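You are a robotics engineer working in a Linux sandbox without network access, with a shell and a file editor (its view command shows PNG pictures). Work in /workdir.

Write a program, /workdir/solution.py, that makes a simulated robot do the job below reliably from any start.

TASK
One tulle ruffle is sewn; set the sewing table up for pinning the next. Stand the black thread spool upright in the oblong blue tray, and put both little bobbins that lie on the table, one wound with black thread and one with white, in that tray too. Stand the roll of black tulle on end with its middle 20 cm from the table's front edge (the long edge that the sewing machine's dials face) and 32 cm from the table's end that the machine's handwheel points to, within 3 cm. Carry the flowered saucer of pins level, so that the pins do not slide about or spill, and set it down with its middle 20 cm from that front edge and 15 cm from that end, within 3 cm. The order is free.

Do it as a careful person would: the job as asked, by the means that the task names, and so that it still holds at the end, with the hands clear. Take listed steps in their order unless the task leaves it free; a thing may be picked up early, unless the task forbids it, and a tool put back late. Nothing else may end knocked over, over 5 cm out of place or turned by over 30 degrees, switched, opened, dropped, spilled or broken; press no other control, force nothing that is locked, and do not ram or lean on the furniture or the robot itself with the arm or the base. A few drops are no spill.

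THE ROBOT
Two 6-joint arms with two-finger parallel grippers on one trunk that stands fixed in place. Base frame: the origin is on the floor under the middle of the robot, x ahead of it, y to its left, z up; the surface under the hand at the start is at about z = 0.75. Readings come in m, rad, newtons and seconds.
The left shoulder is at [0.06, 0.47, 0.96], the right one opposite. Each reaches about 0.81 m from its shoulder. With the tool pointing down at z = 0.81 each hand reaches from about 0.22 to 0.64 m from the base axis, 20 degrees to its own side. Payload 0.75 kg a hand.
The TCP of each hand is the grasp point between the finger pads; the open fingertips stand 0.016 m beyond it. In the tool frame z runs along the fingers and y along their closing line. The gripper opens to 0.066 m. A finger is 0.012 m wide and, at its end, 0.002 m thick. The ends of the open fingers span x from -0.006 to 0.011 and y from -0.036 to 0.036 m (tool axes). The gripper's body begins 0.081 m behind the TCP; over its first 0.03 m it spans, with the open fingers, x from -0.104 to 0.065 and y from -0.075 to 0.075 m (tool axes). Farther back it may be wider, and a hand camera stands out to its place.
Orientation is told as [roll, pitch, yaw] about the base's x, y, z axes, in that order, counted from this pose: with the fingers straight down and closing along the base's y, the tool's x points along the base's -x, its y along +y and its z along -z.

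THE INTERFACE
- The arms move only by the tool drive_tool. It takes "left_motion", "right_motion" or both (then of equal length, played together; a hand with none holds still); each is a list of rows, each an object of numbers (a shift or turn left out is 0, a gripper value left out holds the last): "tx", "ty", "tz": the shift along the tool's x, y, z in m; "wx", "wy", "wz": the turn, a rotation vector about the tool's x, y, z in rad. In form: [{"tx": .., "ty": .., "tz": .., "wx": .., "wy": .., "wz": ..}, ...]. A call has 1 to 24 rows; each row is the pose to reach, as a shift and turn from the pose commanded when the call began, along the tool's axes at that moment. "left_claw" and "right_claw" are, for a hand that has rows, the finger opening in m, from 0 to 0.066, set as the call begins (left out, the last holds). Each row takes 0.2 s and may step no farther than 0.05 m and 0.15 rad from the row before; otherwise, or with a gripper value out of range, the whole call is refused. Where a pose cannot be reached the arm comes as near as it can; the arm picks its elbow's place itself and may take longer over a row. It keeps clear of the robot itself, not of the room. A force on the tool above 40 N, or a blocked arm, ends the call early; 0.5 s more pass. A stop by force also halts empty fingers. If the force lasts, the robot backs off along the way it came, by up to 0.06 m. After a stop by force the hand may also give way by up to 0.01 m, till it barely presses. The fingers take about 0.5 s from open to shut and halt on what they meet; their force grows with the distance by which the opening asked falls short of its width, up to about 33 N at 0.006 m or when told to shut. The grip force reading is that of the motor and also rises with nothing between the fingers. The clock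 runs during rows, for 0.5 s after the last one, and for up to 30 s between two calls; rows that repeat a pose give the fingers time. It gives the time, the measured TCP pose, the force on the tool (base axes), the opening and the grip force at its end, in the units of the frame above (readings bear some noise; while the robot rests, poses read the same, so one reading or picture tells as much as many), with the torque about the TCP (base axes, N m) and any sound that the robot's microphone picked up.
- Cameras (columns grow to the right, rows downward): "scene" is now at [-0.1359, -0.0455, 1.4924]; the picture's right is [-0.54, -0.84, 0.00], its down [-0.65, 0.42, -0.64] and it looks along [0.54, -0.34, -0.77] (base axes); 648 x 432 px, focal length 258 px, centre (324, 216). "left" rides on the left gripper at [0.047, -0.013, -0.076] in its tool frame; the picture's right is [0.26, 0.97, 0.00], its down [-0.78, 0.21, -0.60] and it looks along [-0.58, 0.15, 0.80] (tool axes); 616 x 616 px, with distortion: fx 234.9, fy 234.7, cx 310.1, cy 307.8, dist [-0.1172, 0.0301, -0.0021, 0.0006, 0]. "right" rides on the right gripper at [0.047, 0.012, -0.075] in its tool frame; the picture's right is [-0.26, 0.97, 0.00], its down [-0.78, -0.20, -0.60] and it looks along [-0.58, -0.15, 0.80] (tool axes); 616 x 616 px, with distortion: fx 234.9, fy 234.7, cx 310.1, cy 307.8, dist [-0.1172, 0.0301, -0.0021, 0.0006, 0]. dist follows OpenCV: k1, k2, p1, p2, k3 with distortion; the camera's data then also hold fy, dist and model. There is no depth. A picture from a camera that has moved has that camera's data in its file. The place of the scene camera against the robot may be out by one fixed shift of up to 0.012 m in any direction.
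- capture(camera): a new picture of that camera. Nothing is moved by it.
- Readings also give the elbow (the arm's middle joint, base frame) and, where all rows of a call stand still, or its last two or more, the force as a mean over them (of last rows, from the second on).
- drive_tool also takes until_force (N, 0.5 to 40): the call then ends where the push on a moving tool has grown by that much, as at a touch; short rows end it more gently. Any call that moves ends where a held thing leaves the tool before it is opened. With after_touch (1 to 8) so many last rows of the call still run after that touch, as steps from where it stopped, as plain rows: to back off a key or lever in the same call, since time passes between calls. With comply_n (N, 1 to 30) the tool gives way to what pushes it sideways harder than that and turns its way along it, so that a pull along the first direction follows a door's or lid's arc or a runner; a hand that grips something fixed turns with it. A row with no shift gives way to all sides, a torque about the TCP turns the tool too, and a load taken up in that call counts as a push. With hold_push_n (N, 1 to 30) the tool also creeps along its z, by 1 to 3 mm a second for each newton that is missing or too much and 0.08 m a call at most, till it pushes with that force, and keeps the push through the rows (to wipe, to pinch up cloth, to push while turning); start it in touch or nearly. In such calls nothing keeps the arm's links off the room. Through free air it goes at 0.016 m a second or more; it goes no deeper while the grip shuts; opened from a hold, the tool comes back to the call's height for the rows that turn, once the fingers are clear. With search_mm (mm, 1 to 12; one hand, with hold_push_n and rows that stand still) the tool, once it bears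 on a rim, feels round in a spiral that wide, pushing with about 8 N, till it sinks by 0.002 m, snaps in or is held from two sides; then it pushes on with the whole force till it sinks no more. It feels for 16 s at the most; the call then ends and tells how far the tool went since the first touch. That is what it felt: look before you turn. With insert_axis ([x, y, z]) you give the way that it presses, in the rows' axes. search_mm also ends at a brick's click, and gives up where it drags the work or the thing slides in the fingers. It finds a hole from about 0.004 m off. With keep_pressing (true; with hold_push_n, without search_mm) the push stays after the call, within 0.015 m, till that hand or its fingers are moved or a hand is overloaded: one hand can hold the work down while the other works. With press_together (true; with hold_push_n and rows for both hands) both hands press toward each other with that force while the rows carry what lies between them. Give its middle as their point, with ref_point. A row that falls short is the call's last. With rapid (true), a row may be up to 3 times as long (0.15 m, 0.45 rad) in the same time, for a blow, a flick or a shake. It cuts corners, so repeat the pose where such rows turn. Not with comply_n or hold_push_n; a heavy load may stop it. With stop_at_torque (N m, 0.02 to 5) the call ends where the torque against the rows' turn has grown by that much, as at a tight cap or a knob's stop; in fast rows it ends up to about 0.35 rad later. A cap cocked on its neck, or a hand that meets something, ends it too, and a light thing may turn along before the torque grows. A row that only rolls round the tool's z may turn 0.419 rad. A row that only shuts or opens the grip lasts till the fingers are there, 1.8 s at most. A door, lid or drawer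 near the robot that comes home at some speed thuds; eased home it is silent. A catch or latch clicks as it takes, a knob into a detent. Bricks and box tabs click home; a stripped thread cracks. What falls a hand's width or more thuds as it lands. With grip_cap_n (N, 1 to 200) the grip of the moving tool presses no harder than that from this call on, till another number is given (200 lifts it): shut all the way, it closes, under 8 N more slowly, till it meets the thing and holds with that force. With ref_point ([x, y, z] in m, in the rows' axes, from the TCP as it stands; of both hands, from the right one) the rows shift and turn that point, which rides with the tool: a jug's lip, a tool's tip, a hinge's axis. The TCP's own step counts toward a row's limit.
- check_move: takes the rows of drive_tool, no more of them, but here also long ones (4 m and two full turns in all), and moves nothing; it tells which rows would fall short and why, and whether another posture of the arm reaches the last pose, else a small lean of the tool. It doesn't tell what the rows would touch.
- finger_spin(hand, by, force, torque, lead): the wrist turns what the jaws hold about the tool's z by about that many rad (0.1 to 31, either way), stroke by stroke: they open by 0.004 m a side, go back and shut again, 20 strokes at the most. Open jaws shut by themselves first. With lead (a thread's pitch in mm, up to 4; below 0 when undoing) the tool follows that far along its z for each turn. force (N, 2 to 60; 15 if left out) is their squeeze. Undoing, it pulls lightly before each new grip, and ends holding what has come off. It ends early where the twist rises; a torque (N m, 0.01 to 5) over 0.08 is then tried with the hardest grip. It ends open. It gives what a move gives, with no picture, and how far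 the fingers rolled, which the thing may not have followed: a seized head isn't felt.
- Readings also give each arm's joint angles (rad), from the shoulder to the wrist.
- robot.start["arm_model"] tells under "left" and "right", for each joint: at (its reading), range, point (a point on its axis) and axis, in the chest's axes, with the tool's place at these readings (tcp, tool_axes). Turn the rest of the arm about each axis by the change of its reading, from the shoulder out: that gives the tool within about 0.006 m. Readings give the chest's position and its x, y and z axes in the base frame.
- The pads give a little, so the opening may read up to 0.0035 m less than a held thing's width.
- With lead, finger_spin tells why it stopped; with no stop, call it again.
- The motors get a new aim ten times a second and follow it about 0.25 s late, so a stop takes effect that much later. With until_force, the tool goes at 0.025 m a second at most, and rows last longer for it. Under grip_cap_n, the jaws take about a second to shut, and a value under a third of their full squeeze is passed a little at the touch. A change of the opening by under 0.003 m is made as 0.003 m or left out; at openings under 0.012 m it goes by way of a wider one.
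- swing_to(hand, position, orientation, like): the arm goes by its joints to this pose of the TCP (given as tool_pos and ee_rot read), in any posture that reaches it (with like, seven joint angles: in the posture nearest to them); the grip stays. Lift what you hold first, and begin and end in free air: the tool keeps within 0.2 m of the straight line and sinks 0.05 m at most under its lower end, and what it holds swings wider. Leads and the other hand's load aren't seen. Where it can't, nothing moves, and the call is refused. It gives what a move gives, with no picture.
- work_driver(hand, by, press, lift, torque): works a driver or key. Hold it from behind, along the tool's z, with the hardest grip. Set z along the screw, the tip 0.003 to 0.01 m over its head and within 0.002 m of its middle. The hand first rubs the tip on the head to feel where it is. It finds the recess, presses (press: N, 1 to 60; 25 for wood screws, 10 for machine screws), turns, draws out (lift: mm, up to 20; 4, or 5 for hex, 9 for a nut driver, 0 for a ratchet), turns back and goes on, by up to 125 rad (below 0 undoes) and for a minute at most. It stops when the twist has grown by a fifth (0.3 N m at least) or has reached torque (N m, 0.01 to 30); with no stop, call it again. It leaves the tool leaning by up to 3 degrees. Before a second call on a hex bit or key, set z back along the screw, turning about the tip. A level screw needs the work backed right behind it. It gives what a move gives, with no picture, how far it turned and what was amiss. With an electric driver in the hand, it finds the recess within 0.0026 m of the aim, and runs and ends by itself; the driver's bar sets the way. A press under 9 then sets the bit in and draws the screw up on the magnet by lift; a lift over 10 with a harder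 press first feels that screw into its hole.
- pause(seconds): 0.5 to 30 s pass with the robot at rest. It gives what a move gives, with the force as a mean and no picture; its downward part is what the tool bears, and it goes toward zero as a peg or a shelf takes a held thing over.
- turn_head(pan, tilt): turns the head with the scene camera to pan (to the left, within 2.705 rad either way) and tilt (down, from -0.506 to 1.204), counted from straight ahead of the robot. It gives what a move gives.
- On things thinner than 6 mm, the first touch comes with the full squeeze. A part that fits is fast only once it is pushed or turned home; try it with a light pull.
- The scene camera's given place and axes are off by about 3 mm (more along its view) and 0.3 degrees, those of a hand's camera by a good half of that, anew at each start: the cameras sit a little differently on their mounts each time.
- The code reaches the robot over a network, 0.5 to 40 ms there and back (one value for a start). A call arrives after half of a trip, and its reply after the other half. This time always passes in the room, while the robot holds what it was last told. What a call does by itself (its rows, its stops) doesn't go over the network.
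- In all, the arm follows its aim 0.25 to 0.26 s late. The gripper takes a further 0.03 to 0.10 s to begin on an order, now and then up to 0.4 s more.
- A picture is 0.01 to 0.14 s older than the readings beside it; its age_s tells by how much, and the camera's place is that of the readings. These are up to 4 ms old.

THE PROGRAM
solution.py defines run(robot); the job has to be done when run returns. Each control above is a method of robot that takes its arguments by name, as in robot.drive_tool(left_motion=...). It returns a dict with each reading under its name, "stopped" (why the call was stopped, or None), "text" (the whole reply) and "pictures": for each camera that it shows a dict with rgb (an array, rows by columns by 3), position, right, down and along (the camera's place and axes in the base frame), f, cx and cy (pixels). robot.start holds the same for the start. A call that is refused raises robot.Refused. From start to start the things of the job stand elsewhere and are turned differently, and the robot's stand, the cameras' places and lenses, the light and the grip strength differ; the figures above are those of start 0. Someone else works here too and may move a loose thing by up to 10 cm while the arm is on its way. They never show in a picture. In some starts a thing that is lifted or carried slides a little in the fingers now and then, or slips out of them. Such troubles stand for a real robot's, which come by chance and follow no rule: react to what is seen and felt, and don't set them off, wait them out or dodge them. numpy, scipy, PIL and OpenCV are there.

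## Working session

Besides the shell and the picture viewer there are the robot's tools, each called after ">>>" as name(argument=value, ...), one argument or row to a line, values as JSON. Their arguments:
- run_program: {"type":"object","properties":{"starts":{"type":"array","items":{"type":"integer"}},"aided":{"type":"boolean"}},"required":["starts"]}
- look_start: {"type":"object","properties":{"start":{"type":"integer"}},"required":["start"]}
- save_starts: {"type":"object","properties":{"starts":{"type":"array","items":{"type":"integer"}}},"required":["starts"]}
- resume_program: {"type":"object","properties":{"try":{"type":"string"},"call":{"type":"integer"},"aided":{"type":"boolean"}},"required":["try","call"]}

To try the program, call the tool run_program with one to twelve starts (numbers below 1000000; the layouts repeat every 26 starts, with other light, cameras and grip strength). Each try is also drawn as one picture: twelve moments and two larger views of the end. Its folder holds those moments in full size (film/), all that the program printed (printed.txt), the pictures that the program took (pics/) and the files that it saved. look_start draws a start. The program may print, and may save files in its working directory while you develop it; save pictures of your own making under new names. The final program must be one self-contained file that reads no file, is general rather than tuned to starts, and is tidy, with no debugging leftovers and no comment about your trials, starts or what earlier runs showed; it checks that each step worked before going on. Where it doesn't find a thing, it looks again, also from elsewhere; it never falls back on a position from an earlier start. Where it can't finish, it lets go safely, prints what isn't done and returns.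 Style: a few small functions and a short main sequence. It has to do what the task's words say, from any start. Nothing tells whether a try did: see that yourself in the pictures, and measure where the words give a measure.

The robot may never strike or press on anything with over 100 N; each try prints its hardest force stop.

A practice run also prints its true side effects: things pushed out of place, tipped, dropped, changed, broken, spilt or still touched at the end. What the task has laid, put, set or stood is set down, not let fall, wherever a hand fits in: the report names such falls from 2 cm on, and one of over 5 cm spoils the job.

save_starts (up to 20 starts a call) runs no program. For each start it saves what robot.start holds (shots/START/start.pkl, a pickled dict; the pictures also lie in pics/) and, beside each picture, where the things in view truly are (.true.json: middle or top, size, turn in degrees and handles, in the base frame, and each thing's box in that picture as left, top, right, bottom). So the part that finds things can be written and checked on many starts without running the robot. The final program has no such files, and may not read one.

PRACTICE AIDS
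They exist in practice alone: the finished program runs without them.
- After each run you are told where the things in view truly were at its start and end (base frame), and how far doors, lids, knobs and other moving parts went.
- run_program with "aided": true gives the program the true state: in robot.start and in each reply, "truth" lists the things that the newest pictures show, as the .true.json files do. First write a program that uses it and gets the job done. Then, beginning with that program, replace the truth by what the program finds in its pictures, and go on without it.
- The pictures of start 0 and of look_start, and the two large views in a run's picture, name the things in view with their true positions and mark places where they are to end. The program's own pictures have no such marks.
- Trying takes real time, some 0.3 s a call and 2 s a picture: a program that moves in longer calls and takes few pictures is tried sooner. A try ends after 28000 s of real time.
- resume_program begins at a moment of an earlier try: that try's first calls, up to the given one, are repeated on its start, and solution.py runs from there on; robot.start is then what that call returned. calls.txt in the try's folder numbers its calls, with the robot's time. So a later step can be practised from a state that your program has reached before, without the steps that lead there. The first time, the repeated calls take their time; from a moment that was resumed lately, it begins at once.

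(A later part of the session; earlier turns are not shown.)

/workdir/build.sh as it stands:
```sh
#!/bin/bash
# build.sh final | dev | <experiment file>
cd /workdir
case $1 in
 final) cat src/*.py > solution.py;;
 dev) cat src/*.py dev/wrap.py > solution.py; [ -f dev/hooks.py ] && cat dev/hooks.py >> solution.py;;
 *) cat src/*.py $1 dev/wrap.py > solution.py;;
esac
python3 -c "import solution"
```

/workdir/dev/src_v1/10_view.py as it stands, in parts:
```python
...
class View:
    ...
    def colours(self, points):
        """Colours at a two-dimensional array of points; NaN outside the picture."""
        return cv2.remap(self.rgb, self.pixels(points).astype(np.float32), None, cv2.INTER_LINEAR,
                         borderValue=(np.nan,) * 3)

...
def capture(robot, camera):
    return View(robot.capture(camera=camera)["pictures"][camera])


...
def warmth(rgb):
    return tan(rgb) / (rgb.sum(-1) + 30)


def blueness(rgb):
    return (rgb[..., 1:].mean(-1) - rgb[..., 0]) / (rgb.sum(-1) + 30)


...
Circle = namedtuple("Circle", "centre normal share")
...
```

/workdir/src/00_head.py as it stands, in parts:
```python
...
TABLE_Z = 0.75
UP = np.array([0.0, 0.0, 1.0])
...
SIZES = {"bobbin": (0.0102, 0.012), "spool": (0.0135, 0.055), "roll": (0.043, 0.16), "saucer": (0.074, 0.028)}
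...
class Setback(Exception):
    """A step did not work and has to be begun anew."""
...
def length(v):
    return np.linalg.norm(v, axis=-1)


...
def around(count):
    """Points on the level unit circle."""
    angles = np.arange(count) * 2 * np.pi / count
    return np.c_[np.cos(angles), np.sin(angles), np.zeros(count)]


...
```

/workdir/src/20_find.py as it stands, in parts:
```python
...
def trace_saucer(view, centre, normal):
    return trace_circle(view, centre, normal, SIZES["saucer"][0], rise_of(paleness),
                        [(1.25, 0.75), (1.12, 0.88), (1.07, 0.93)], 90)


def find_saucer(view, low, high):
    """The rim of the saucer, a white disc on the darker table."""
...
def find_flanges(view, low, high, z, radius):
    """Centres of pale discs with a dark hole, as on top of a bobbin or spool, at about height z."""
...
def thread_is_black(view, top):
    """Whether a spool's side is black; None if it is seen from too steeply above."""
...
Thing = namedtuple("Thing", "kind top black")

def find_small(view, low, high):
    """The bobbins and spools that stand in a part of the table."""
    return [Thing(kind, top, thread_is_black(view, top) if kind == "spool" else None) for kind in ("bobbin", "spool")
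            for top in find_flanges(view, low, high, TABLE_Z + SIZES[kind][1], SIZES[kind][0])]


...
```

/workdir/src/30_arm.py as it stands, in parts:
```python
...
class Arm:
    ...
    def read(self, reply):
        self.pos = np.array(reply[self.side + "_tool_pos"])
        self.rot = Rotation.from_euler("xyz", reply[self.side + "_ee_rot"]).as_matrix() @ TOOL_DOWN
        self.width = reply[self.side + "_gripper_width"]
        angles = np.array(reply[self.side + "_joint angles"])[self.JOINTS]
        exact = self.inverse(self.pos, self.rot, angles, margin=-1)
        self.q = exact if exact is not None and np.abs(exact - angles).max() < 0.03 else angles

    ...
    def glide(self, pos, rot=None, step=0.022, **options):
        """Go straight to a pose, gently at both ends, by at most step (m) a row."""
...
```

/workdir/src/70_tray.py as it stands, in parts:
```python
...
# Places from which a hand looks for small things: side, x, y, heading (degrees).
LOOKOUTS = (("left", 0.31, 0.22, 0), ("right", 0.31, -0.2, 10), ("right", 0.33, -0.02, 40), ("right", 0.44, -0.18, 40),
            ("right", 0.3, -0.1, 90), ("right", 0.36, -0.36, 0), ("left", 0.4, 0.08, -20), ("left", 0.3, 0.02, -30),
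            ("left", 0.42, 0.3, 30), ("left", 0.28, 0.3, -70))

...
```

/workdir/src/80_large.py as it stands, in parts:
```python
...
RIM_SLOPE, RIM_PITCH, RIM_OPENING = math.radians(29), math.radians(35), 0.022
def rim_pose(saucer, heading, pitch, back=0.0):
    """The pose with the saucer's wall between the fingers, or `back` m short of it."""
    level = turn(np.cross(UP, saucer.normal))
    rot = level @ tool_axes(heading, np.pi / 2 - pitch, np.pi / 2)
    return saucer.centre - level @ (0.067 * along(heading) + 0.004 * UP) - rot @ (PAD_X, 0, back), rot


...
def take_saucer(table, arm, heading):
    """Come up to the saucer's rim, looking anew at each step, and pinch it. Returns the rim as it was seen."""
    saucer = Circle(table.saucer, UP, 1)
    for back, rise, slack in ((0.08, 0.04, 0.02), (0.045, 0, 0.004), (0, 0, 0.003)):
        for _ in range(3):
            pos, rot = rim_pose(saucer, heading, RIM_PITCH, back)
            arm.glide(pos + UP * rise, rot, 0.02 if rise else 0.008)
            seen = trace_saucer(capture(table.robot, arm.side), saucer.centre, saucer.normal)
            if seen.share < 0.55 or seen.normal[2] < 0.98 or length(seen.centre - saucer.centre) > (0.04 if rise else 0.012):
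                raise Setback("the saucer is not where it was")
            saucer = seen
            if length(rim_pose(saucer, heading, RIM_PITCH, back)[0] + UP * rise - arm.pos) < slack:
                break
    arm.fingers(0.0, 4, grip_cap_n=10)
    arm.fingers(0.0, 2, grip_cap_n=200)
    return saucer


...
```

```bash
cd /workdir && python3 - <<'EOF'
import re
def sub(path, old, new):
    s=open(path).read()
    assert s.count(old)==1, (path, s.count(old), old)
    open(path,'w').write(s.replace(old,new))
sub('src/80_large.py','''    saucer = Circle(table.saucer, UP, 1)
    for back, rise, slack in ((0.08, 0.04, 0.02), (0.045, 0, 0.004), (0, 0, 0.003)):
        for _ in range(3):
            pos, rot = rim_pose(saucer, heading, RIM_PITCH, back)
            arm.glide(pos + UP * rise, rot, 0.02 if rise else 0.008)
            seen = trace_saucer(capture(table.robot, arm.side), saucer.centre, saucer.normal)
            if seen.share < 0.55 or seen.normal[2] < 0.98 or length(seen.centre - saucer.centre) > (0.04 if rise else 0.012):
                raise Setback("the saucer is not where it was")
''','''    saucer = Circle(table.saucer, UP, 1)
    for back, rise, slack in ((0.08, 0.04, 0.02), (0.045, 0, 0.004), (0, 0, 0.003)):
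        for _ in range(3):
            pos, rot = rim_pose(saucer, heading, RIM_PITCH, back)
            arm.glide(pos + UP * rise, rot, 0.02 if rise else 0.008)
            view = capture(table.robot, arm.side)
            seen = find_saucer(view, saucer.centre - 0.14, saucer.centre + 0.14) if rise else trace_saucer(view, *saucer[:2])
            if not seen or seen.share < 0.5 or seen.normal[2] < 0.98 or length(seen.centre - saucer.centre) > (0.045 if rise else 0.012):
                raise Setback("the saucer is not where it was")
''')
sub('src/70_tray.py','''LOOKOUTS = (("left", 0.31, 0.22, 0), ("right", 0.31, -0.2, 10), ("right", 0.33, -0.02, 40), ("right", 0.44, -0.18, 40),
            ("right", 0.3, -0.1, 90), ("right", 0.36, -0.36, 0), ("left", 0.4, 0.08, -20), ("left", 0.3, 0.02, -30),
            ("left", 0.42, 0.3, 30), ("left", 0.28, 0.3, -70))''','''LOOKOUTS = (("left", 0.31, 0.22, 0), ("right", 0.31, -0.18, 5), ("right", 0.32, -0.06, 10), ("right", 0.33, -0.3, 0),
            ("right", 0.45, -0.2, 20), ("right", 0.3, -0.1, 80), ("left", 0.33, 0.08, -5), ("left", 0.34, 0.33, 0),
            ("left", 0.42, 0.12, -20), ("left", 0.28, 0.3, -70))''')
EOF
cat dev/t15.py; cat dev/lib.py; cat dev/geo.py | head -40; ls runs
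```

```text
from lib import *
good=[];bad=[]
for run in RUNS+['012_start45','014_start45','006_start2','006_start19','006_start25','006_start37']:
    for i,(n,k,o) in enumerate(load(run)):
        if n!='capture' or k['camera']=='scene' or not o.get('truth'): continue
        s=k['camera']; v=View(o['pictures'][s]); p=np.array(o[s+'_tool_pos']); reach=0.06+v.pos[2]-.75
        lo,hi=np.maximum(p[:2]-reach,SMALL_AREA[0]),np.minimum(p[:2]+reach,SMALL_AREA[1])
        if (hi-lo).min()<0.02: continue
        for t in find_small(v,lo,hi):
            S=tr(o['truth'],'thread spool' if t.kind=='spool' else 'wound bobbin'); d=min([length(np.array(x['centre'][:2])-t.top[:2]) for x in S]+[1])
            rgb=v.colours(t.top+around(16)[None]*SIZES[t.kind][0]*np.array([1.5,2.2])[:,None,None]); f=np.mean((warmth(rgb)>0.03)|(blueness(rgb)>0.04))
            (good if d<0.04 else bad).append((round(f,2),round(length((t.top-v.pos)[:2])/(v.pos[2]-t.top[2]),2),t.kind,run,i,t.top.round(3).tolist()))
print(len(good),sorted(good)[:12]); print(np.percentile([g[1] for g in good],[50,90,99,100])); print(sorted(bad))
import sys,glob; sys.path[:0]=['/workdir','/workdir/dev']
for _f in sorted(glob.glob('/workdir/src/*.py')): exec(compile(open(_f).read(),_f,'exec'))
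from sv import *
np.set_printoptions(precision=3,suppress=True,linewidth=190)
def show(a): return np.clip(np.nan_to_num(a),0,255).astype(np.uint8)[...,::-1].copy()
import numpy as np, cv2, pickle
from scipy.spatial.transform import Rotation as Rot
class Cam:
    def __init__(s,p):
        s.rgb=p['rgb']; s.p=np.array(p['position'],float)
        R=np.c_[p['right'],p['down'],p['along']]; u,_,v=np.linalg.svd(R); s.R=u@v
        s.K=np.array([[p['f'],0,p['cx']],[0,p.get('fy',p['f']),p['cy']],[0,0,1.]]); s.dist=np.array(p.get('dist',np.zeros(5)),float)
    def proj(s,X):
        Y=(np.atleast_2d(X)-s.p)@s.R
        return cv2.projectPoints(Y,np.zeros(3),np.zeros(3),s.K,s.dist)[0].reshape(-1,2)
    def rays(s,uv):
        n=cv2.undistortPointsIter(np.array(uv,float).reshape(-1,1,2),s.K,s.dist,None,None,(3,40,1e-6)).reshape(-1,2)
        return np.c_[n,np.ones(len(n))]@s.R.T
    def on(s,uv,z):
        r=s.rays(uv); return s.p+r*((z-s.p[2])/r[:,2])[:,None]
def circ(c,r,n=60):
    a=np.linspace(0,2*np.pi,n); return np.array(c)+np.c_[r*np.cos(a),r*np.sin(a),0*a]
def overlay(cam,truth):
    im=cv2.cvtColor(cam.rgb,cv2.COLOR_RGB2BGR).copy()
    def pl(X):
        Y=(X-cam.p)@cam.R
        if (Y[:,2]<0.02).any() or (np.abs(Y[:,:2]/Y[:,2:]).max()>2.5): return
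        cv2.polylines(im,[(cam.proj(X)*16).astype(np.int32)],False,(0,255,0),1,cv2.LINE_AA,4)
    for t in truth:
        if 'foot_top_z' not in t: continue
        c=[*t['centre'][:2],t['foot_top_z'][1]]
        if t['name']=='bobbin tray':
            a=np.radians(t['yaw']); M=np.array([[np.cos(a),-np.sin(a),0],[np.sin(a),np.cos(a),0],[0,0,1]])
            pl(c+np.array([[1,1,0],[1,-1,0],[-1,-1,0],[-1,1,0],[1,1,0]])*[.035,.055,0]@M.T)
        else: pl(circ(c,0.021 if t['name']=='tulle roll' else t['size'][0]/2))
    return im
def load(run):
    L=pickle.load(open(f'/workdir/runs/{run}/log.pkl','rb')); last=None
    for n,k,o in L:
        for p in o.get('pictures',{}).values():
            if p.get('rgb') is None: p['rgb']=cv2.imdecode(p['png'],1)
        if 'clock' in o: last=o
        else:
            for a,b in last.items(): o.setdefault(a,b)
    return L
003_start0
004_start0
005_start0
006_start19
006_start2
006_start25
006_start37
007_start0
008_start0
009_start16
009_start3
010_start19
011_start40
011_start41
011_start42
011_start43
011_start44
011_start45
011_start46
011_start47
011_start49
011_start51
012_start45
013_start45
014_start45
```

```bash
cd /workdir && python3 dev/t15.py 2>&1 | tail -5
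```

```text
377 [(np.float64(0.06), np.float64(1.33), 'bobbin', '012_start45', 219, [0.297, 0.037, 0.771]), (np.float64(0.09), np.float64(1.34), 'bobbin', '012_start45', 177, [0.297, 0.038, 0.772]), (np.float64(0.31), np.float64(0.66), 'bobbin', '012_start45', 151, [0.299, 0.053, 0.764]), (np.float64(0.38), np.float64(0.65), 'bobbin', '012_start45', 193, [0.3, 0.052, 0.762]), (np.float64(0.38), np.float64(0.96), 'spool', '011_start49', 10, [0.426, 0.204, 0.814]), (np.float64(0.44), np.float64(0.1), 'bobbin', '012_start45', 147, [0.31, 0.041, 0.764]), (np.float64(0.47), np.float64(0.68), 'bobbin', '014_start45', 102, [0.311, 0.049, 0.763]), (np.float64(0.47), np.float64(1.04), 'spool', '012_start45', 31, [0.269, 0.106, 0.803]), (np.float64(0.53), np.float64(0.13), 'bobbin', '006_start2', 44, [0.242, -0.014, 0.762]), (np.float64(0.56), np.float64(0.45), 'spool', '014_start45', 102, [0.266, 0.116, 0.805]), (np.float64(0.59), np.float64(0.45), 'spool', '012_start45', 10, [0.266, 0.117, 0.806]), (np.float64(0.59), np.float64(0.45), 'spool', '014_start45', 10, [0.266, 0.117, 0.806])]
[0.6   1.204 2.959 4.38 ]
[(np.float64(0.0), np.float64(1.35), 'bobbin', '006_start25', 18, [0.471, -0.16, 0.742]), (np.float64(0.0), np.float64(1.43), 'spool', '006_start37', 40, [0.538, -0.048, 0.773]), (np.float64(0.0), np.float64(1.59), 'spool', '011_start42', 10, [0.624, -0.027, 0.772]), (np.float64(0.09), np.float64(1.76), 'spool', '014_start45', 17, [0.571, -0.13, 0.777]), (np.float64(0.12), np.float64(1.61), 'spool', '014_start45', 10, [0.473, -0.154, 0.746]), (np.float64(0.16), np.float64(1.62), 'spool', '006_start25', 8, [0.426, -0.093, 0.811]), (np.float64(0.34), np.float64(1.81), 'spool', '011_start49', 10, [0.512, -0.054, 0.853]), (np.float64(0.34), np.float64(1.83), 'spool', '014_start45',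 181, [0.494, -0.088, 0.824]), (np.float64(0.53), np.float64(0.59), 'spool', '012_start45', 126, [0.319, 0.022, 0.808]), (np.float64(0.53), np.float64(0.97), 'spool', '006_start25', 12, [0.383, -0.074, 0.83])]
```

```bash
cd /workdir && python3 - <<'EOF'
def sub(path, old, new):
    s=open(path).read()
    assert s.count(old)==1, (path, s.count(old), old)
    open(path,'w').write(s.replace(old,new))
sub('src/20_find.py','''def find_small(view, low, high):
    """The bobbins and spools that stand in a part of the table."""
    return [Thing(kind, top, thread_is_black(view, top) if kind == "spool" else None) for kind in ("bobbin", "spool")
            for top in find_flanges(view, low, high, TABLE_Z + SIZES[kind][1], SIZES[kind][0])]
''','''def stands_out(view, top, radius):
    """Whether a disc is seen clearly enough, on wood or on the tray, not to be a glint on the cloth."""
    rgb = view.colours(top + around(16) * radius * np.array([1.5, 2.2])[:, None, None])
    sight = view.pos - top
    return np.mean((warmth(rgb) > 0.03) | (blueness(rgb) > 0.04)) > 0.2 and length(sight[:2]) < max(1.5 * sight[2], 0.14)


def find_small(view, low, high):
    """The bobbins and spools that stand in a part of the table."""
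    return [Thing(kind, top, thread_is_black(view, top) if kind == "spool" else None) for kind in ("bobbin", "spool")
            for top in find_flanges(view, low, high, TABLE_Z + SIZES[kind][1], SIZES[kind][0])
            if stands_out(view, top, SIZES[kind][0])]
''')
EOF
python3 dev/t15.py 2>&1 | tail -1; ./build.sh dev; sed -n 195,215p runs/014_start45/calls.txt | cut -c1-150
```

```text
[(np.float64(0.53), np.float64(0.59), 'spool', '012_start45', 126, [0.319, 0.022, 0.808]), (np.float64(0.53), np.float64(0.97), 'spool', '006_start25', 12, [0.383, -0.074, 0.83])]
195 378.4 s drive_tool
196 383.8 s drive_tool
197 385.6 s drive_tool
198 386.9 s drive_tool
199 388.2 s drive_tool
200 389.6 s drive_tool
201 390.3 s drive_tool
202 391.9 s drive_tool
203 394.6 s drive_tool
204 398.6 s drive_tool
205 398.6 s capture
206 399.2 s capture
207 401.7 s drive_tool
208 403.6 s swing_to
209 406.2 s drive_tool
210 406.2 s capture
211 408.5 s drive_tool
212 410.4 s swing_to
213 410.5 s capture
214 412.1 s drive_tool
215 414.0 s swing_to
```

>>> resume_program(
  try="014_start45",
  call=204,
  aided=true,
)

```text
start 45: the program ran to its end; ended at 1371 s after 560 calls; force stops 0; side effects: none; picture: runs/015_start45/film.png
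truly, at the start (base frame, m): thread spool middle [0.269, 0.107, 0.777], turned -7.0 degrees; bobbin tray top [0.328, 0.026, 0.752], turned -110.0 degrees; wound bobbin middle [0.38, -0.081, 0.756], turned 70.0 degrees; wound bobbin middle [0.258, -0.178, 0.756], turned -138.0 degrees; tulle roll middle [0.57, -0.304, 0.83], turned -115.0 degrees; sewing table front strip top [0.26, 0.298, 0.75], turned -90.0 degrees; flowered saucer middle [0.732, -0.278, 0.764], turned -90.0 degrees; bobbin tray middle [0.328, 0.026, 0.758], turned -110.0 degrees; gathered tulle ruffle middle [0.543, -0.029, 0.78], its own corners [[0.497, -0.117, 0.751], [0.504, 0.058, 0.786], [0.504, 0.068, 0.812], [0.496, -0.09, 0.816]], 44% lying open; thread spool middle [0.31, 0.248, 0.777], turned -90.0 degrees; speed slider middle [0.78, 0.005, 0.959], slid to 0.022 (shut 0.022, open 0.044); reverse lever middle [0.776, 0.061, 0.976], slid to -0.0 (shut 0.0, open 0.012); stitch length dial middle [0.773, -0.131, 0.971], turned to 60.0 degrees (shut 0.0, open 180.0); stitch pattern dial middle [0.772, -0.134, 0.873], turned to 0.0 degrees (shut 0.0, open 180.0)
truly, at the end (base frame, m): thread spool middle [0.325, 0.012, 0.781], turned -38.0 degrees; bobbin tray top [0.33, 0.024, 0.752], turned -110.0 degrees; wound bobbin middle [0.317, 0.037, 0.76], turned 95.0 degrees; wound bobbin middle [0.354, 0.016, 0.76], turned 139.0 degrees; tulle roll middle [0.315, -0.204, 0.83], turned -100.0 degrees; sewing table front strip top [0.26, 0.298, 0.75], turned -90.0 degrees; flowered saucer middle [0.348, -0.389, 0.764], turned 131.0 degrees; thread spool middle [0.31, 0.248, 0.777], turned -90.0 degrees
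truly, parts that move: speed slider slides from 22 (shut) to 44 (open) mm: 22 at the start, 22 to 22 on the way, 22 at the end; reverse lever slides from 0 (shut) to 12 (open) mm: -0 at the start, -0 to -0 on the way, -0 at the end; stitch length dial turns from 0 (shut) to 180 (open) degrees: 60 at the start, 60 to 60 on the way, 60 at the end; stitch pattern dial turns from 0 (shut) to 180 (open) degrees: 0 at the start, 0 to 0 on the way, 0 at the end; accessory drawer slides from 0 (shut) to 48 (open) mm: 0 at the start, 0 to 0 on the way, 0 at the end; power switch turns from -14 (shut) to 14 (open) degrees: 14 at the start, 14 to 14 on the way, 14 at the end; bobbin winder slides from 0 (shut) to 8 (open) mm: 0 at the start, 0 to 0 on the way, 0 at the end; winder shaft turns from 0 (shut) to 360 (open) degrees: -0 at the start, -0 to -0 on the way, -0 at the end
#40 Setback: no bobbin was found for the tray
#53 Setback: the bobbin is not where it was
#79 Setback: no bobbin was found for the tray
#103 Setback: no bobbin was found for the tray
#131 Setback: the bobbin is not where it was
#149 Setback: the bobbin is not where it was
#175 Setback: no bobbin was found for the tray
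#357 Setback: the right arm did not get there (it fell short)
#400 Setback: the saucer is not where it was
#560 Not done: bobbins and spool into the tray
#560 Not done: saucer to its place
```

```bash
cd /workdir && cut -c1-230 runs/015_start45/trace.txt | head -150
```

```text
#3-4 survey roll [ 320 -204  910]e[5 0 0] saucer [ 737 -280  778]e[ 5 -2  0] tray [338  25 750]
#3-8 find_corner [ 124 -528  750] 0.0 e[ 4 -8  0]
#10 look l tcp[310 219 949] tray None | sY[305 256 807]e[-5  8  3] | in 
#14 look r tcp[ 309 -180  944] tray None |  | in 
#18 look l tcp[351  20 878] tray [327  32 750]e[-3  8  0] |  | in b[ 8 14 18] s[-12  -3  62]
#20 look l tcp[311 219 951] tray None | sY[304 256 808]e[-6  8  3] | in 
#23 look r tcp[ 310 -181  950] tray None |  | in 
#25 look r tcp[320 -59 950] tray None |  | in 
#27 look r tcp[ 332 -299  951] tray None |  | in 
#29 look r tcp[ 448 -200  949] tray None |  | in 
#31 look r tcp[ 301 -100  950] tray None |  | in 
#34 look l tcp[330  79 950] tray None | sY[307 254 811]e[-3  6  7] | in 
#36 look l tcp[339 330 952] tray None | sY[306 252 808]e[-4  4  4] | in 
#38 look l tcp[420 121 946] tray None |  | in 
#40 look l tcp[281 299 951] tray None | sY[304 246 808]e[-6 -2  4] | in 
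#40 Setback: no bobbin was found for the tray
#42 look l tcp[341  31 878] tray [327  32 750]e[-3  8  0] |  | in b[ 8 14 18] s[-13  -3  61]
#44 look l tcp[312 217 953] tray None | sY[304 256 807]e[-6  8  3] | in 
#47 look r tcp[ 309 -181  951] tray None | b[339  72 718]e[ 22  35 -48] | in 
#48-47 plan_transfer bobbin left h-7 l0 c5.9
#53 look l tcp[344  71 834] tray [329  32 750]e[-1  8  0] |  | in b[ 9 14 18] s[-11  -3  60]
#53 Setback: the bobbin is not where it was
#57 look l tcp[343  28 879] tray [327  32 750]e[-3  8  0] |  | in b[ 8 15 18] s[-12  -3  62]
#59 look l tcp[311 218 953] tray None | sY[305 256 807]e[-5  8  2] | in 
#62 look r tcp[ 312 -181  950] tray None |  | in 
#64 look r tcp[318 -60 949] tray None |  | in 
#66 look r tcp[ 331 -299  951] tray None |  | in 
#68 look r tcp[ 449 -200  948] tray None |  | in 
#70 look r tcp[ 301 -100  950] tray None |  | in 
#73 look l tcp[330  80 948] tray None | sY[307 255 810]e[-3  7  5] | in 
#75 look l tcp[341 329 954] tray None | sY[305 252 809]e[-5  4  4] | in 
#77 look l tcp[418 122 946] tray None |  | in 
#79 look l tcp[282 299 954] tray None | sY[304 245 809]e[-6 -3  4] | in 
#79 Setback: no bobbin was found for the tray
#81 look l tcp[342  29 876] tray [327  32 750]e[-3  8  0] |  | in b[ 8 14 18] s[-12  -3  61]
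#83 look l tcp[311 217 954] tray None | sY[305 256 807]e[-5  8  2] | in 
#86 look r tcp[ 310 -180  949] tray None |  | in 
#88 look r tcp[320 -61 951] tray None |  | in 
#90 look r tcp[ 330 -299  952] tray None |  | in 
#92 look r tcp[ 449 -202  948] tray None |  | in 
#94 look r tcp[302 -98 949] tray None |  | in 
#97 look l tcp[331  81 949] tray None | sY[307 255 811]e[-3  7  6] | in 
#99 look l tcp[342 329 952] tray None | sY[305 252 807]e[-5  4  3] | in 
#101 look l tcp[420 122 946] tray None |  | in 
#103 look l tcp[281 299 953] tray None | sY[304 245 808]e[-6 -3  4] | in 
#103 Setback: no bobbin was found for the tray
#105 look l tcp[342  30 876] tray [326  32 750]e[-4  8  0] |  | in b[ 8 14 18] s[-12  -3  62]
#107 look l tcp[310 218 952] tray None | sY[305 256 807]e[-5  8  3] | in 
#110 look r tcp[ 310 -181  950] tray None |  | in 
#112 look r tcp[319 -59 948] tray None |  | in 
#114 look r tcp[ 331 -298  952] tray None |  | in 
#116 look r tcp[ 449 -201  948] tray None |  | in 
#118 look r tcp[ 301 -101  950] tray None |  | in 
#121 look l tcp[331  80 949] tray None | sY[307 255 811]e[-3  7  6] | in 
#123 look l tcp[341 328 952] tray None | sY[305 252 807]e[-5  4  3] | in 
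#125 look l tcp[421 123 947] tray None | b[415 -94 787]e[  61 -110   21] | in 
#126-125 plan_transfer bobbin right h47 l8 c0.2
#131 look r tcp[417 -90 836] tray None |  | in 
#131 Setback: the bobbin is not where it was
#137 look l tcp[339  24 879] tray [327  31 750]e[-3  7  0] |  | in b[ 9 15 17] s[-12  -2  62]
#139 look l tcp[309 220 950] tray None | sY[305 256 807]e[-5  8  3] | in 
#143 look r tcp[ 311 -179  951] tray None | b[340  76 713]e[ 23  39 -53] | in 
#144-143 plan_transfer bobbin left h-19 l0 c7.7
#149 look l tcp[344  74 834] tray [330  31 750]e[0 7 0] |  | in b[ 8 15 18] s[-13  -3  56]
#149 Setback: the bobbin is not where it was
#153 look l tcp[344  29 881] tray [327  33 750]e[-3  9  0] |  | in b[ 7 15 20] s[-13  -3  61]
#155 look l tcp[310 216 953] tray None | sY[305 256 806]e[-5  8  2] | in 
#158 look r tcp[ 309 -181  951] tray None |  | in 
#160 look r tcp[320 -61 949] tray None |  | in 
#162 look r tcp[ 331 -298  952] tray None |  | in 
#164 look r tcp[ 450 -201  949] tray None |  | in 
#166 look r tcp[ 301 -100  950] tray None |  | in 
#169 look l tcp[330  80 951] tray None | sY[306 254 811]e[-4  6  7] | in 
#171 look l tcp[342 329 951] tray None | sY[306 252 807]e[-4  4  3] | in 
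#173 look l tcp[419 121 949] tray None |  | in 
#175 look l tcp[282 299 952] tray None | sY[304 246 809]e[-6 -2  4] | in 
#175 Setback: no bobbin was found for the tray
#176-178 survey roll [ 320 -204  910]e[5 0 0] saucer [ 737 -280  778]e[ 5 -2  0] tray [327  33 750]
#179-179 survey roll [ 320 -204  910]e[5 0 0] saucer [ 737 -279  778]e[ 5 -1  0] tray [327  33 750]
#180-179 saucer_headings [45. 75.]
#184-183 trace_saucer [ 710 -263  766]e[-22  15 -12] n[1.2 2.2] 1.00
#186-185 trace_saucer [ 710 -262  767]e[-22  16 -11] n[0.9 2.1] 0.93
#188-187 trace_saucer [ 711 -259  769]e[-21  19  -9] n[0.8 1.9] 0.80
#190-189 trace_saucer [ 714 -259  770]e[-18  19  -8] n[0.7 1.9] 0.83
#192-191 trace_saucer [ 714 -259  770]e[-18  19  -8] n[0.7 1.9] 0.79
#196-195 trace_saucer [ 703 -269  782]e[-26  14 -12]T5 n[4.3 2.4] 0.32
#195-195 held_saucer w0.0020 c[ 5 36 57] pitch 29.0
#198-197 trace_saucer [ 609 -297  794]e[-30  13 -11]T7 n[2.3 0.5] 0.32
#197-197 held_saucer w0.0020 c[ 5 36 57] pitch 29.0
#200-199 trace_saucer [ 515 -325  795]e[-28  13  -9]T7 n[0.6 1.2] 0.30
#199-199 held_saucer w0.0020 c[ 5 36 57] pitch 29.0
#202-201 trace_saucer [ 420 -350  799]e[-27  14  -6]T7 n[-2.5 -0.5] 0.53
#201-201 held_saucer w0.0020 c[ 5 36 57] pitch 29.0
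#204-203 trace_saucer [ 324 -383  801]e[-27   8  -4]T7 n[-1.3 -0.5] 0.41
#203-203 held_saucer w0.0020 c[ 5 36 57] pitch 29.0
#210-210 survey roll [ 320 -204  910]e[5 0 0] saucer [ 354 -393  778]e[ 4 -2  0] tray [327  33 750]
#211-210 saucer_headings [60. 75.]
#215-214 trace_saucer [ 318 -377  772]e[-32  14  -6] n[ 3.2 -0.1] 1.00
#217-216 trace_saucer [ 319 -376  771]e[-31  15  -7] n[ 3.1 -0.2] 0.94
#217-216 trace_saucer [ 176 -486  798]e[-174  -95   20] n[-10.3  42.8] 0.18
#219-218 trace_saucer [ 325 -370  774]e[-25  21  -4] n[ 3.4 -2. ] 0.60
#221-220 trace_saucer [ 324 -374  777]e[-26  17  -1] n[ 2.1 -1. ] 0.82
#223-222 trace_saucer [ 323 -374  777]e[-27  17  -1] n[ 1.9 -0.8] 0.79
#225-224 trace_saucer [ 327 -373  780]e[-23  18   2] n[ 1.7 -1.4] 0.77
#229-228 trace_saucer [ 325 -378  798]e[-27  12   0]T3 n[ 3.4 -3.4] 0.39
#228-228 held_saucer w0.0026 c[ 5 36 57] pitch 29.0
#231-230 trace_saucer [ 323 -380  801]e[-27   7  -4]T6 n[ 2. -4.] 0.46
#230-230 held_saucer w0.0026 c[ 5 36 57] pitch 29.0
#237-237 survey roll [ 320 -204  910]e[5 0 0] saucer [ 355 -390  778]e[ 5 -2  0] tray [327  33 750]
#238-237 saucer_headings [60. 75.]
#242-241 trace_saucer [ 318 -374  772]e[-32  14  -6] n[ 3.  -0.2] 1.00
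#244-243 trace_saucer [ 319 -373  771]e[-31  15  -7] n[ 3.  -0.2] 0.94
#244-243 trace_saucer [ 179 -490  786]e[-171 -102    8] n[-18.3  36.5] 0.27
#246-245 trace_saucer [ 325 -368  776]e[-25  20  -2] n[ 2.3 -1.5] 0.73
#248-247 trace_saucer [ 324 -371  778]e[-26  17   0] n[ 2.  -0.9] 0.80
#250-249 trace_saucer [ 323 -370  777]e[-27  18  -1] n[ 2.  -0.9] 0.82
#252-251 trace_saucer [ 327 -370  780]e[-23  18   2] n[ 1.8 -1.3] 0.73
#254-253 trace_saucer [ 327 -371  779]e[-23  17   1] n[ 1.9 -1.4] 0.77
#258-257 trace_saucer [ 327 -379  801]e[-26  14   0]T4 n[ 2.6 -4.2] 0.38
#257-257 held_saucer w0.0020 c[ 5 36 57] pitch 29.0
#260-259 trace_saucer [ 323 -380  799]e[-27   8  -6]T6 n[ 4.5 -4.6] 0.36
#259-259 held_saucer w0.0020 c[ 5 36 57] pitch 29.0
#266-266 survey roll [ 320 -204  910]e[5 0 0] saucer [ 354 -391  778]e[ 4 -1  0] tray [327  33 750]
#267-266 saucer_headings [60. 75.]
#271-270 trace_saucer [ 318 -376  772]e[-32  14  -6] n[ 3.1 -0.1] 1.00
#273-272 trace_saucer [ 318 -375  771]e[-32  15  -7] n[ 3.1 -0. ] 0.93
#273-272 trace_saucer [ 186 -489  777]e[-164  -99   -1] n[-20.5  32.5] 0.26
#275-274 trace_saucer [ 325 -370  776]e[-25  20  -2] n[ 2.6 -1.6] 0.71
#277-276 trace_saucer [ 324 -372  777]e[-26  18  -1] n[ 2. -1.] 0.82
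#279-278 trace_saucer [ 327 -372  780]e[-23  18   2] n[ 1.7 -1.5] 0.73
#281-280 trace_saucer [ 326 -373  779]e[-24  17   1] n[ 1.9 -1.4] 0.76
#285-284 trace_saucer [ 322 -380  799]e[-27  12   0]T5 n[ 2.  -1.8] 0.32
#284-284 held_saucer w0.0020 c[ 5 36 57] pitch 29.0
#287-286 trace_saucer [ 318 -382  800]e[-28   6  -5]T7 n[ 3.5 -0.9] 0.34
#286-286 held_saucer w0.0020 c[ 5 36 57] pitch 29.0
#293-293 survey roll [ 320 -204  910]e[5 0 0] saucer [ 353 -390  778]e[ 5 -1  0] tray [327  33 750]
#294-293 saucer_headings [60. 75.]
#298-297 trace_saucer [ 316 -375  772]e[-32  14  -6] n[ 3.1 -0.1] 1.00
#300-299 trace_saucer [ 317 -373  771]e[-31  16  -7] n[ 2.9 -0.2] 0.96
#300-299 trace_saucer [ 149 -483  846]e[-199  -94   68] n[ 1.4 44.4] 0.22
#302-301 trace_saucer [ 324 -367  774]e[-24  22  -4] n[ 3.1 -2.1] 0.60
#304-303 trace_saucer [ 322 -371  778]e[-26  18   0] n[ 1.9 -0.8] 0.84
#306-305 trace_saucer [ 322 -371  777]e[-26  18  -1] n[ 2. -1.] 0.80
#308-307 trace_saucer [ 325 -371  780]e[-23  18   2] n[ 1.9 -1.5] 0.80
#312-311 trace_saucer [ 322 -376  802]e[-26  12   3]T4 n[-0.7 -2.9] 0.42
#311-311 held_saucer w0.0026 c[ 5 36 57] pitch 29.0
#314-313 trace_saucer [ 320 -383  800]e[-27   4  -4]T6 n[ 3.2 -3.7] 0.41
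#313-313 held_saucer w0.0026 c[ 5 36 57] pitch 29.0
#320-320 survey roll [ 320 -204  910]e[5 0 0] saucer [ 353 -389  778]e[ 4 -1  0] tray [327  33 750]
#321-320 saucer_headings [60. 75.]
```

```bash
cd /workdir && cat dev/pv.py; COLS=3 python3 dev/pv.py 015_start45 18 47 192 195 197 203
```

```text
# usage: pv.py run idx... : montage of the captures at those log indices
import sys; sys.path[:0]=['/workdir','/workdir/dev']
from geo import *; from mont import mont
import os
L=load(sys.argv[1]); ims=[]
crop=os.environ.get('CROP'); sc=float(os.environ.get('SC',0.6)); cols=int(os.environ.get('COLS',3))
for i in map(int,sys.argv[2:]):
    n,k,o=L[i]; p=o['pictures'][k['camera']]; im=p['rgb'][...,::-1].copy()
    if crop: a,b,c,d=map(int,crop.split(',')); im=im[b:d,a:c].copy()
    cv2.putText(im,str(i),(5,25),0,0.8,(0,0,255),2); ims.append(im)
if os.path.exists('v/a.png'): os.remove('v/a.png')
mont(ims,'v/a.png',cols,sc)Traceback (most recent call last):
  File "/workdir/dev/pv.py", line 8, in <module>
    n,k,o=L[i]; p=o['pictures'][k['camera']]; im=p['rgb'][...,::-1].copy()
                                ~^^^^^^^^^^
KeyError: 'camera'
```

View /workdir/v/a.png

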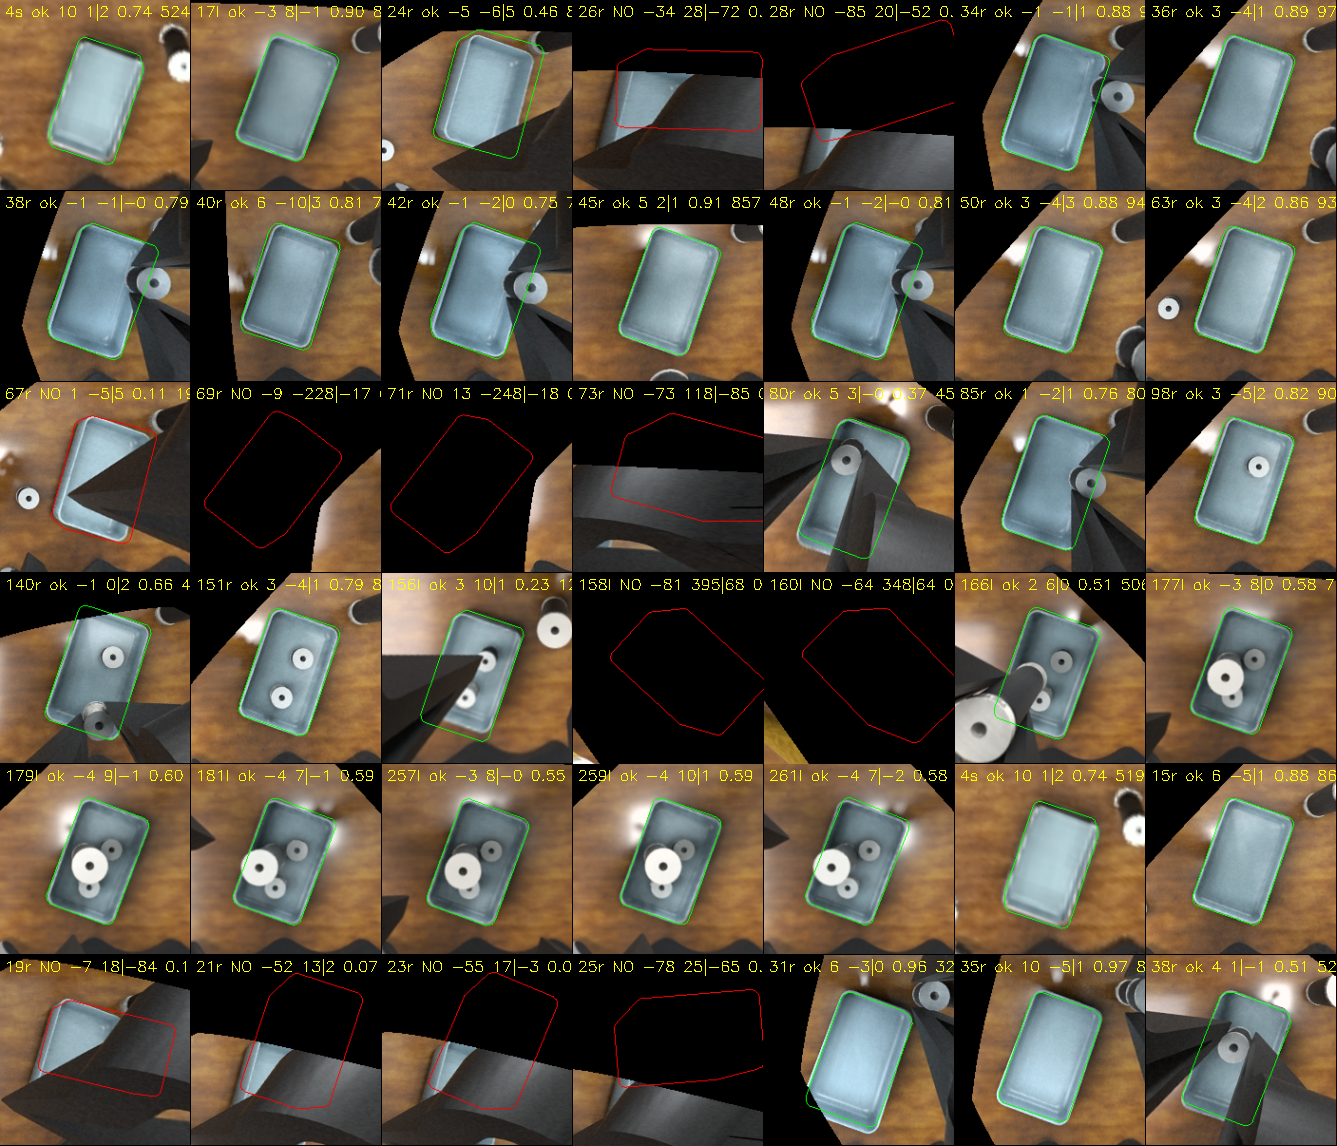

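```bash
cd /workdir && COLS=3 SC=0.7 python3 dev/pv.py 015_start45 18 47 191 195 197 203
```

```text
(no output)
```

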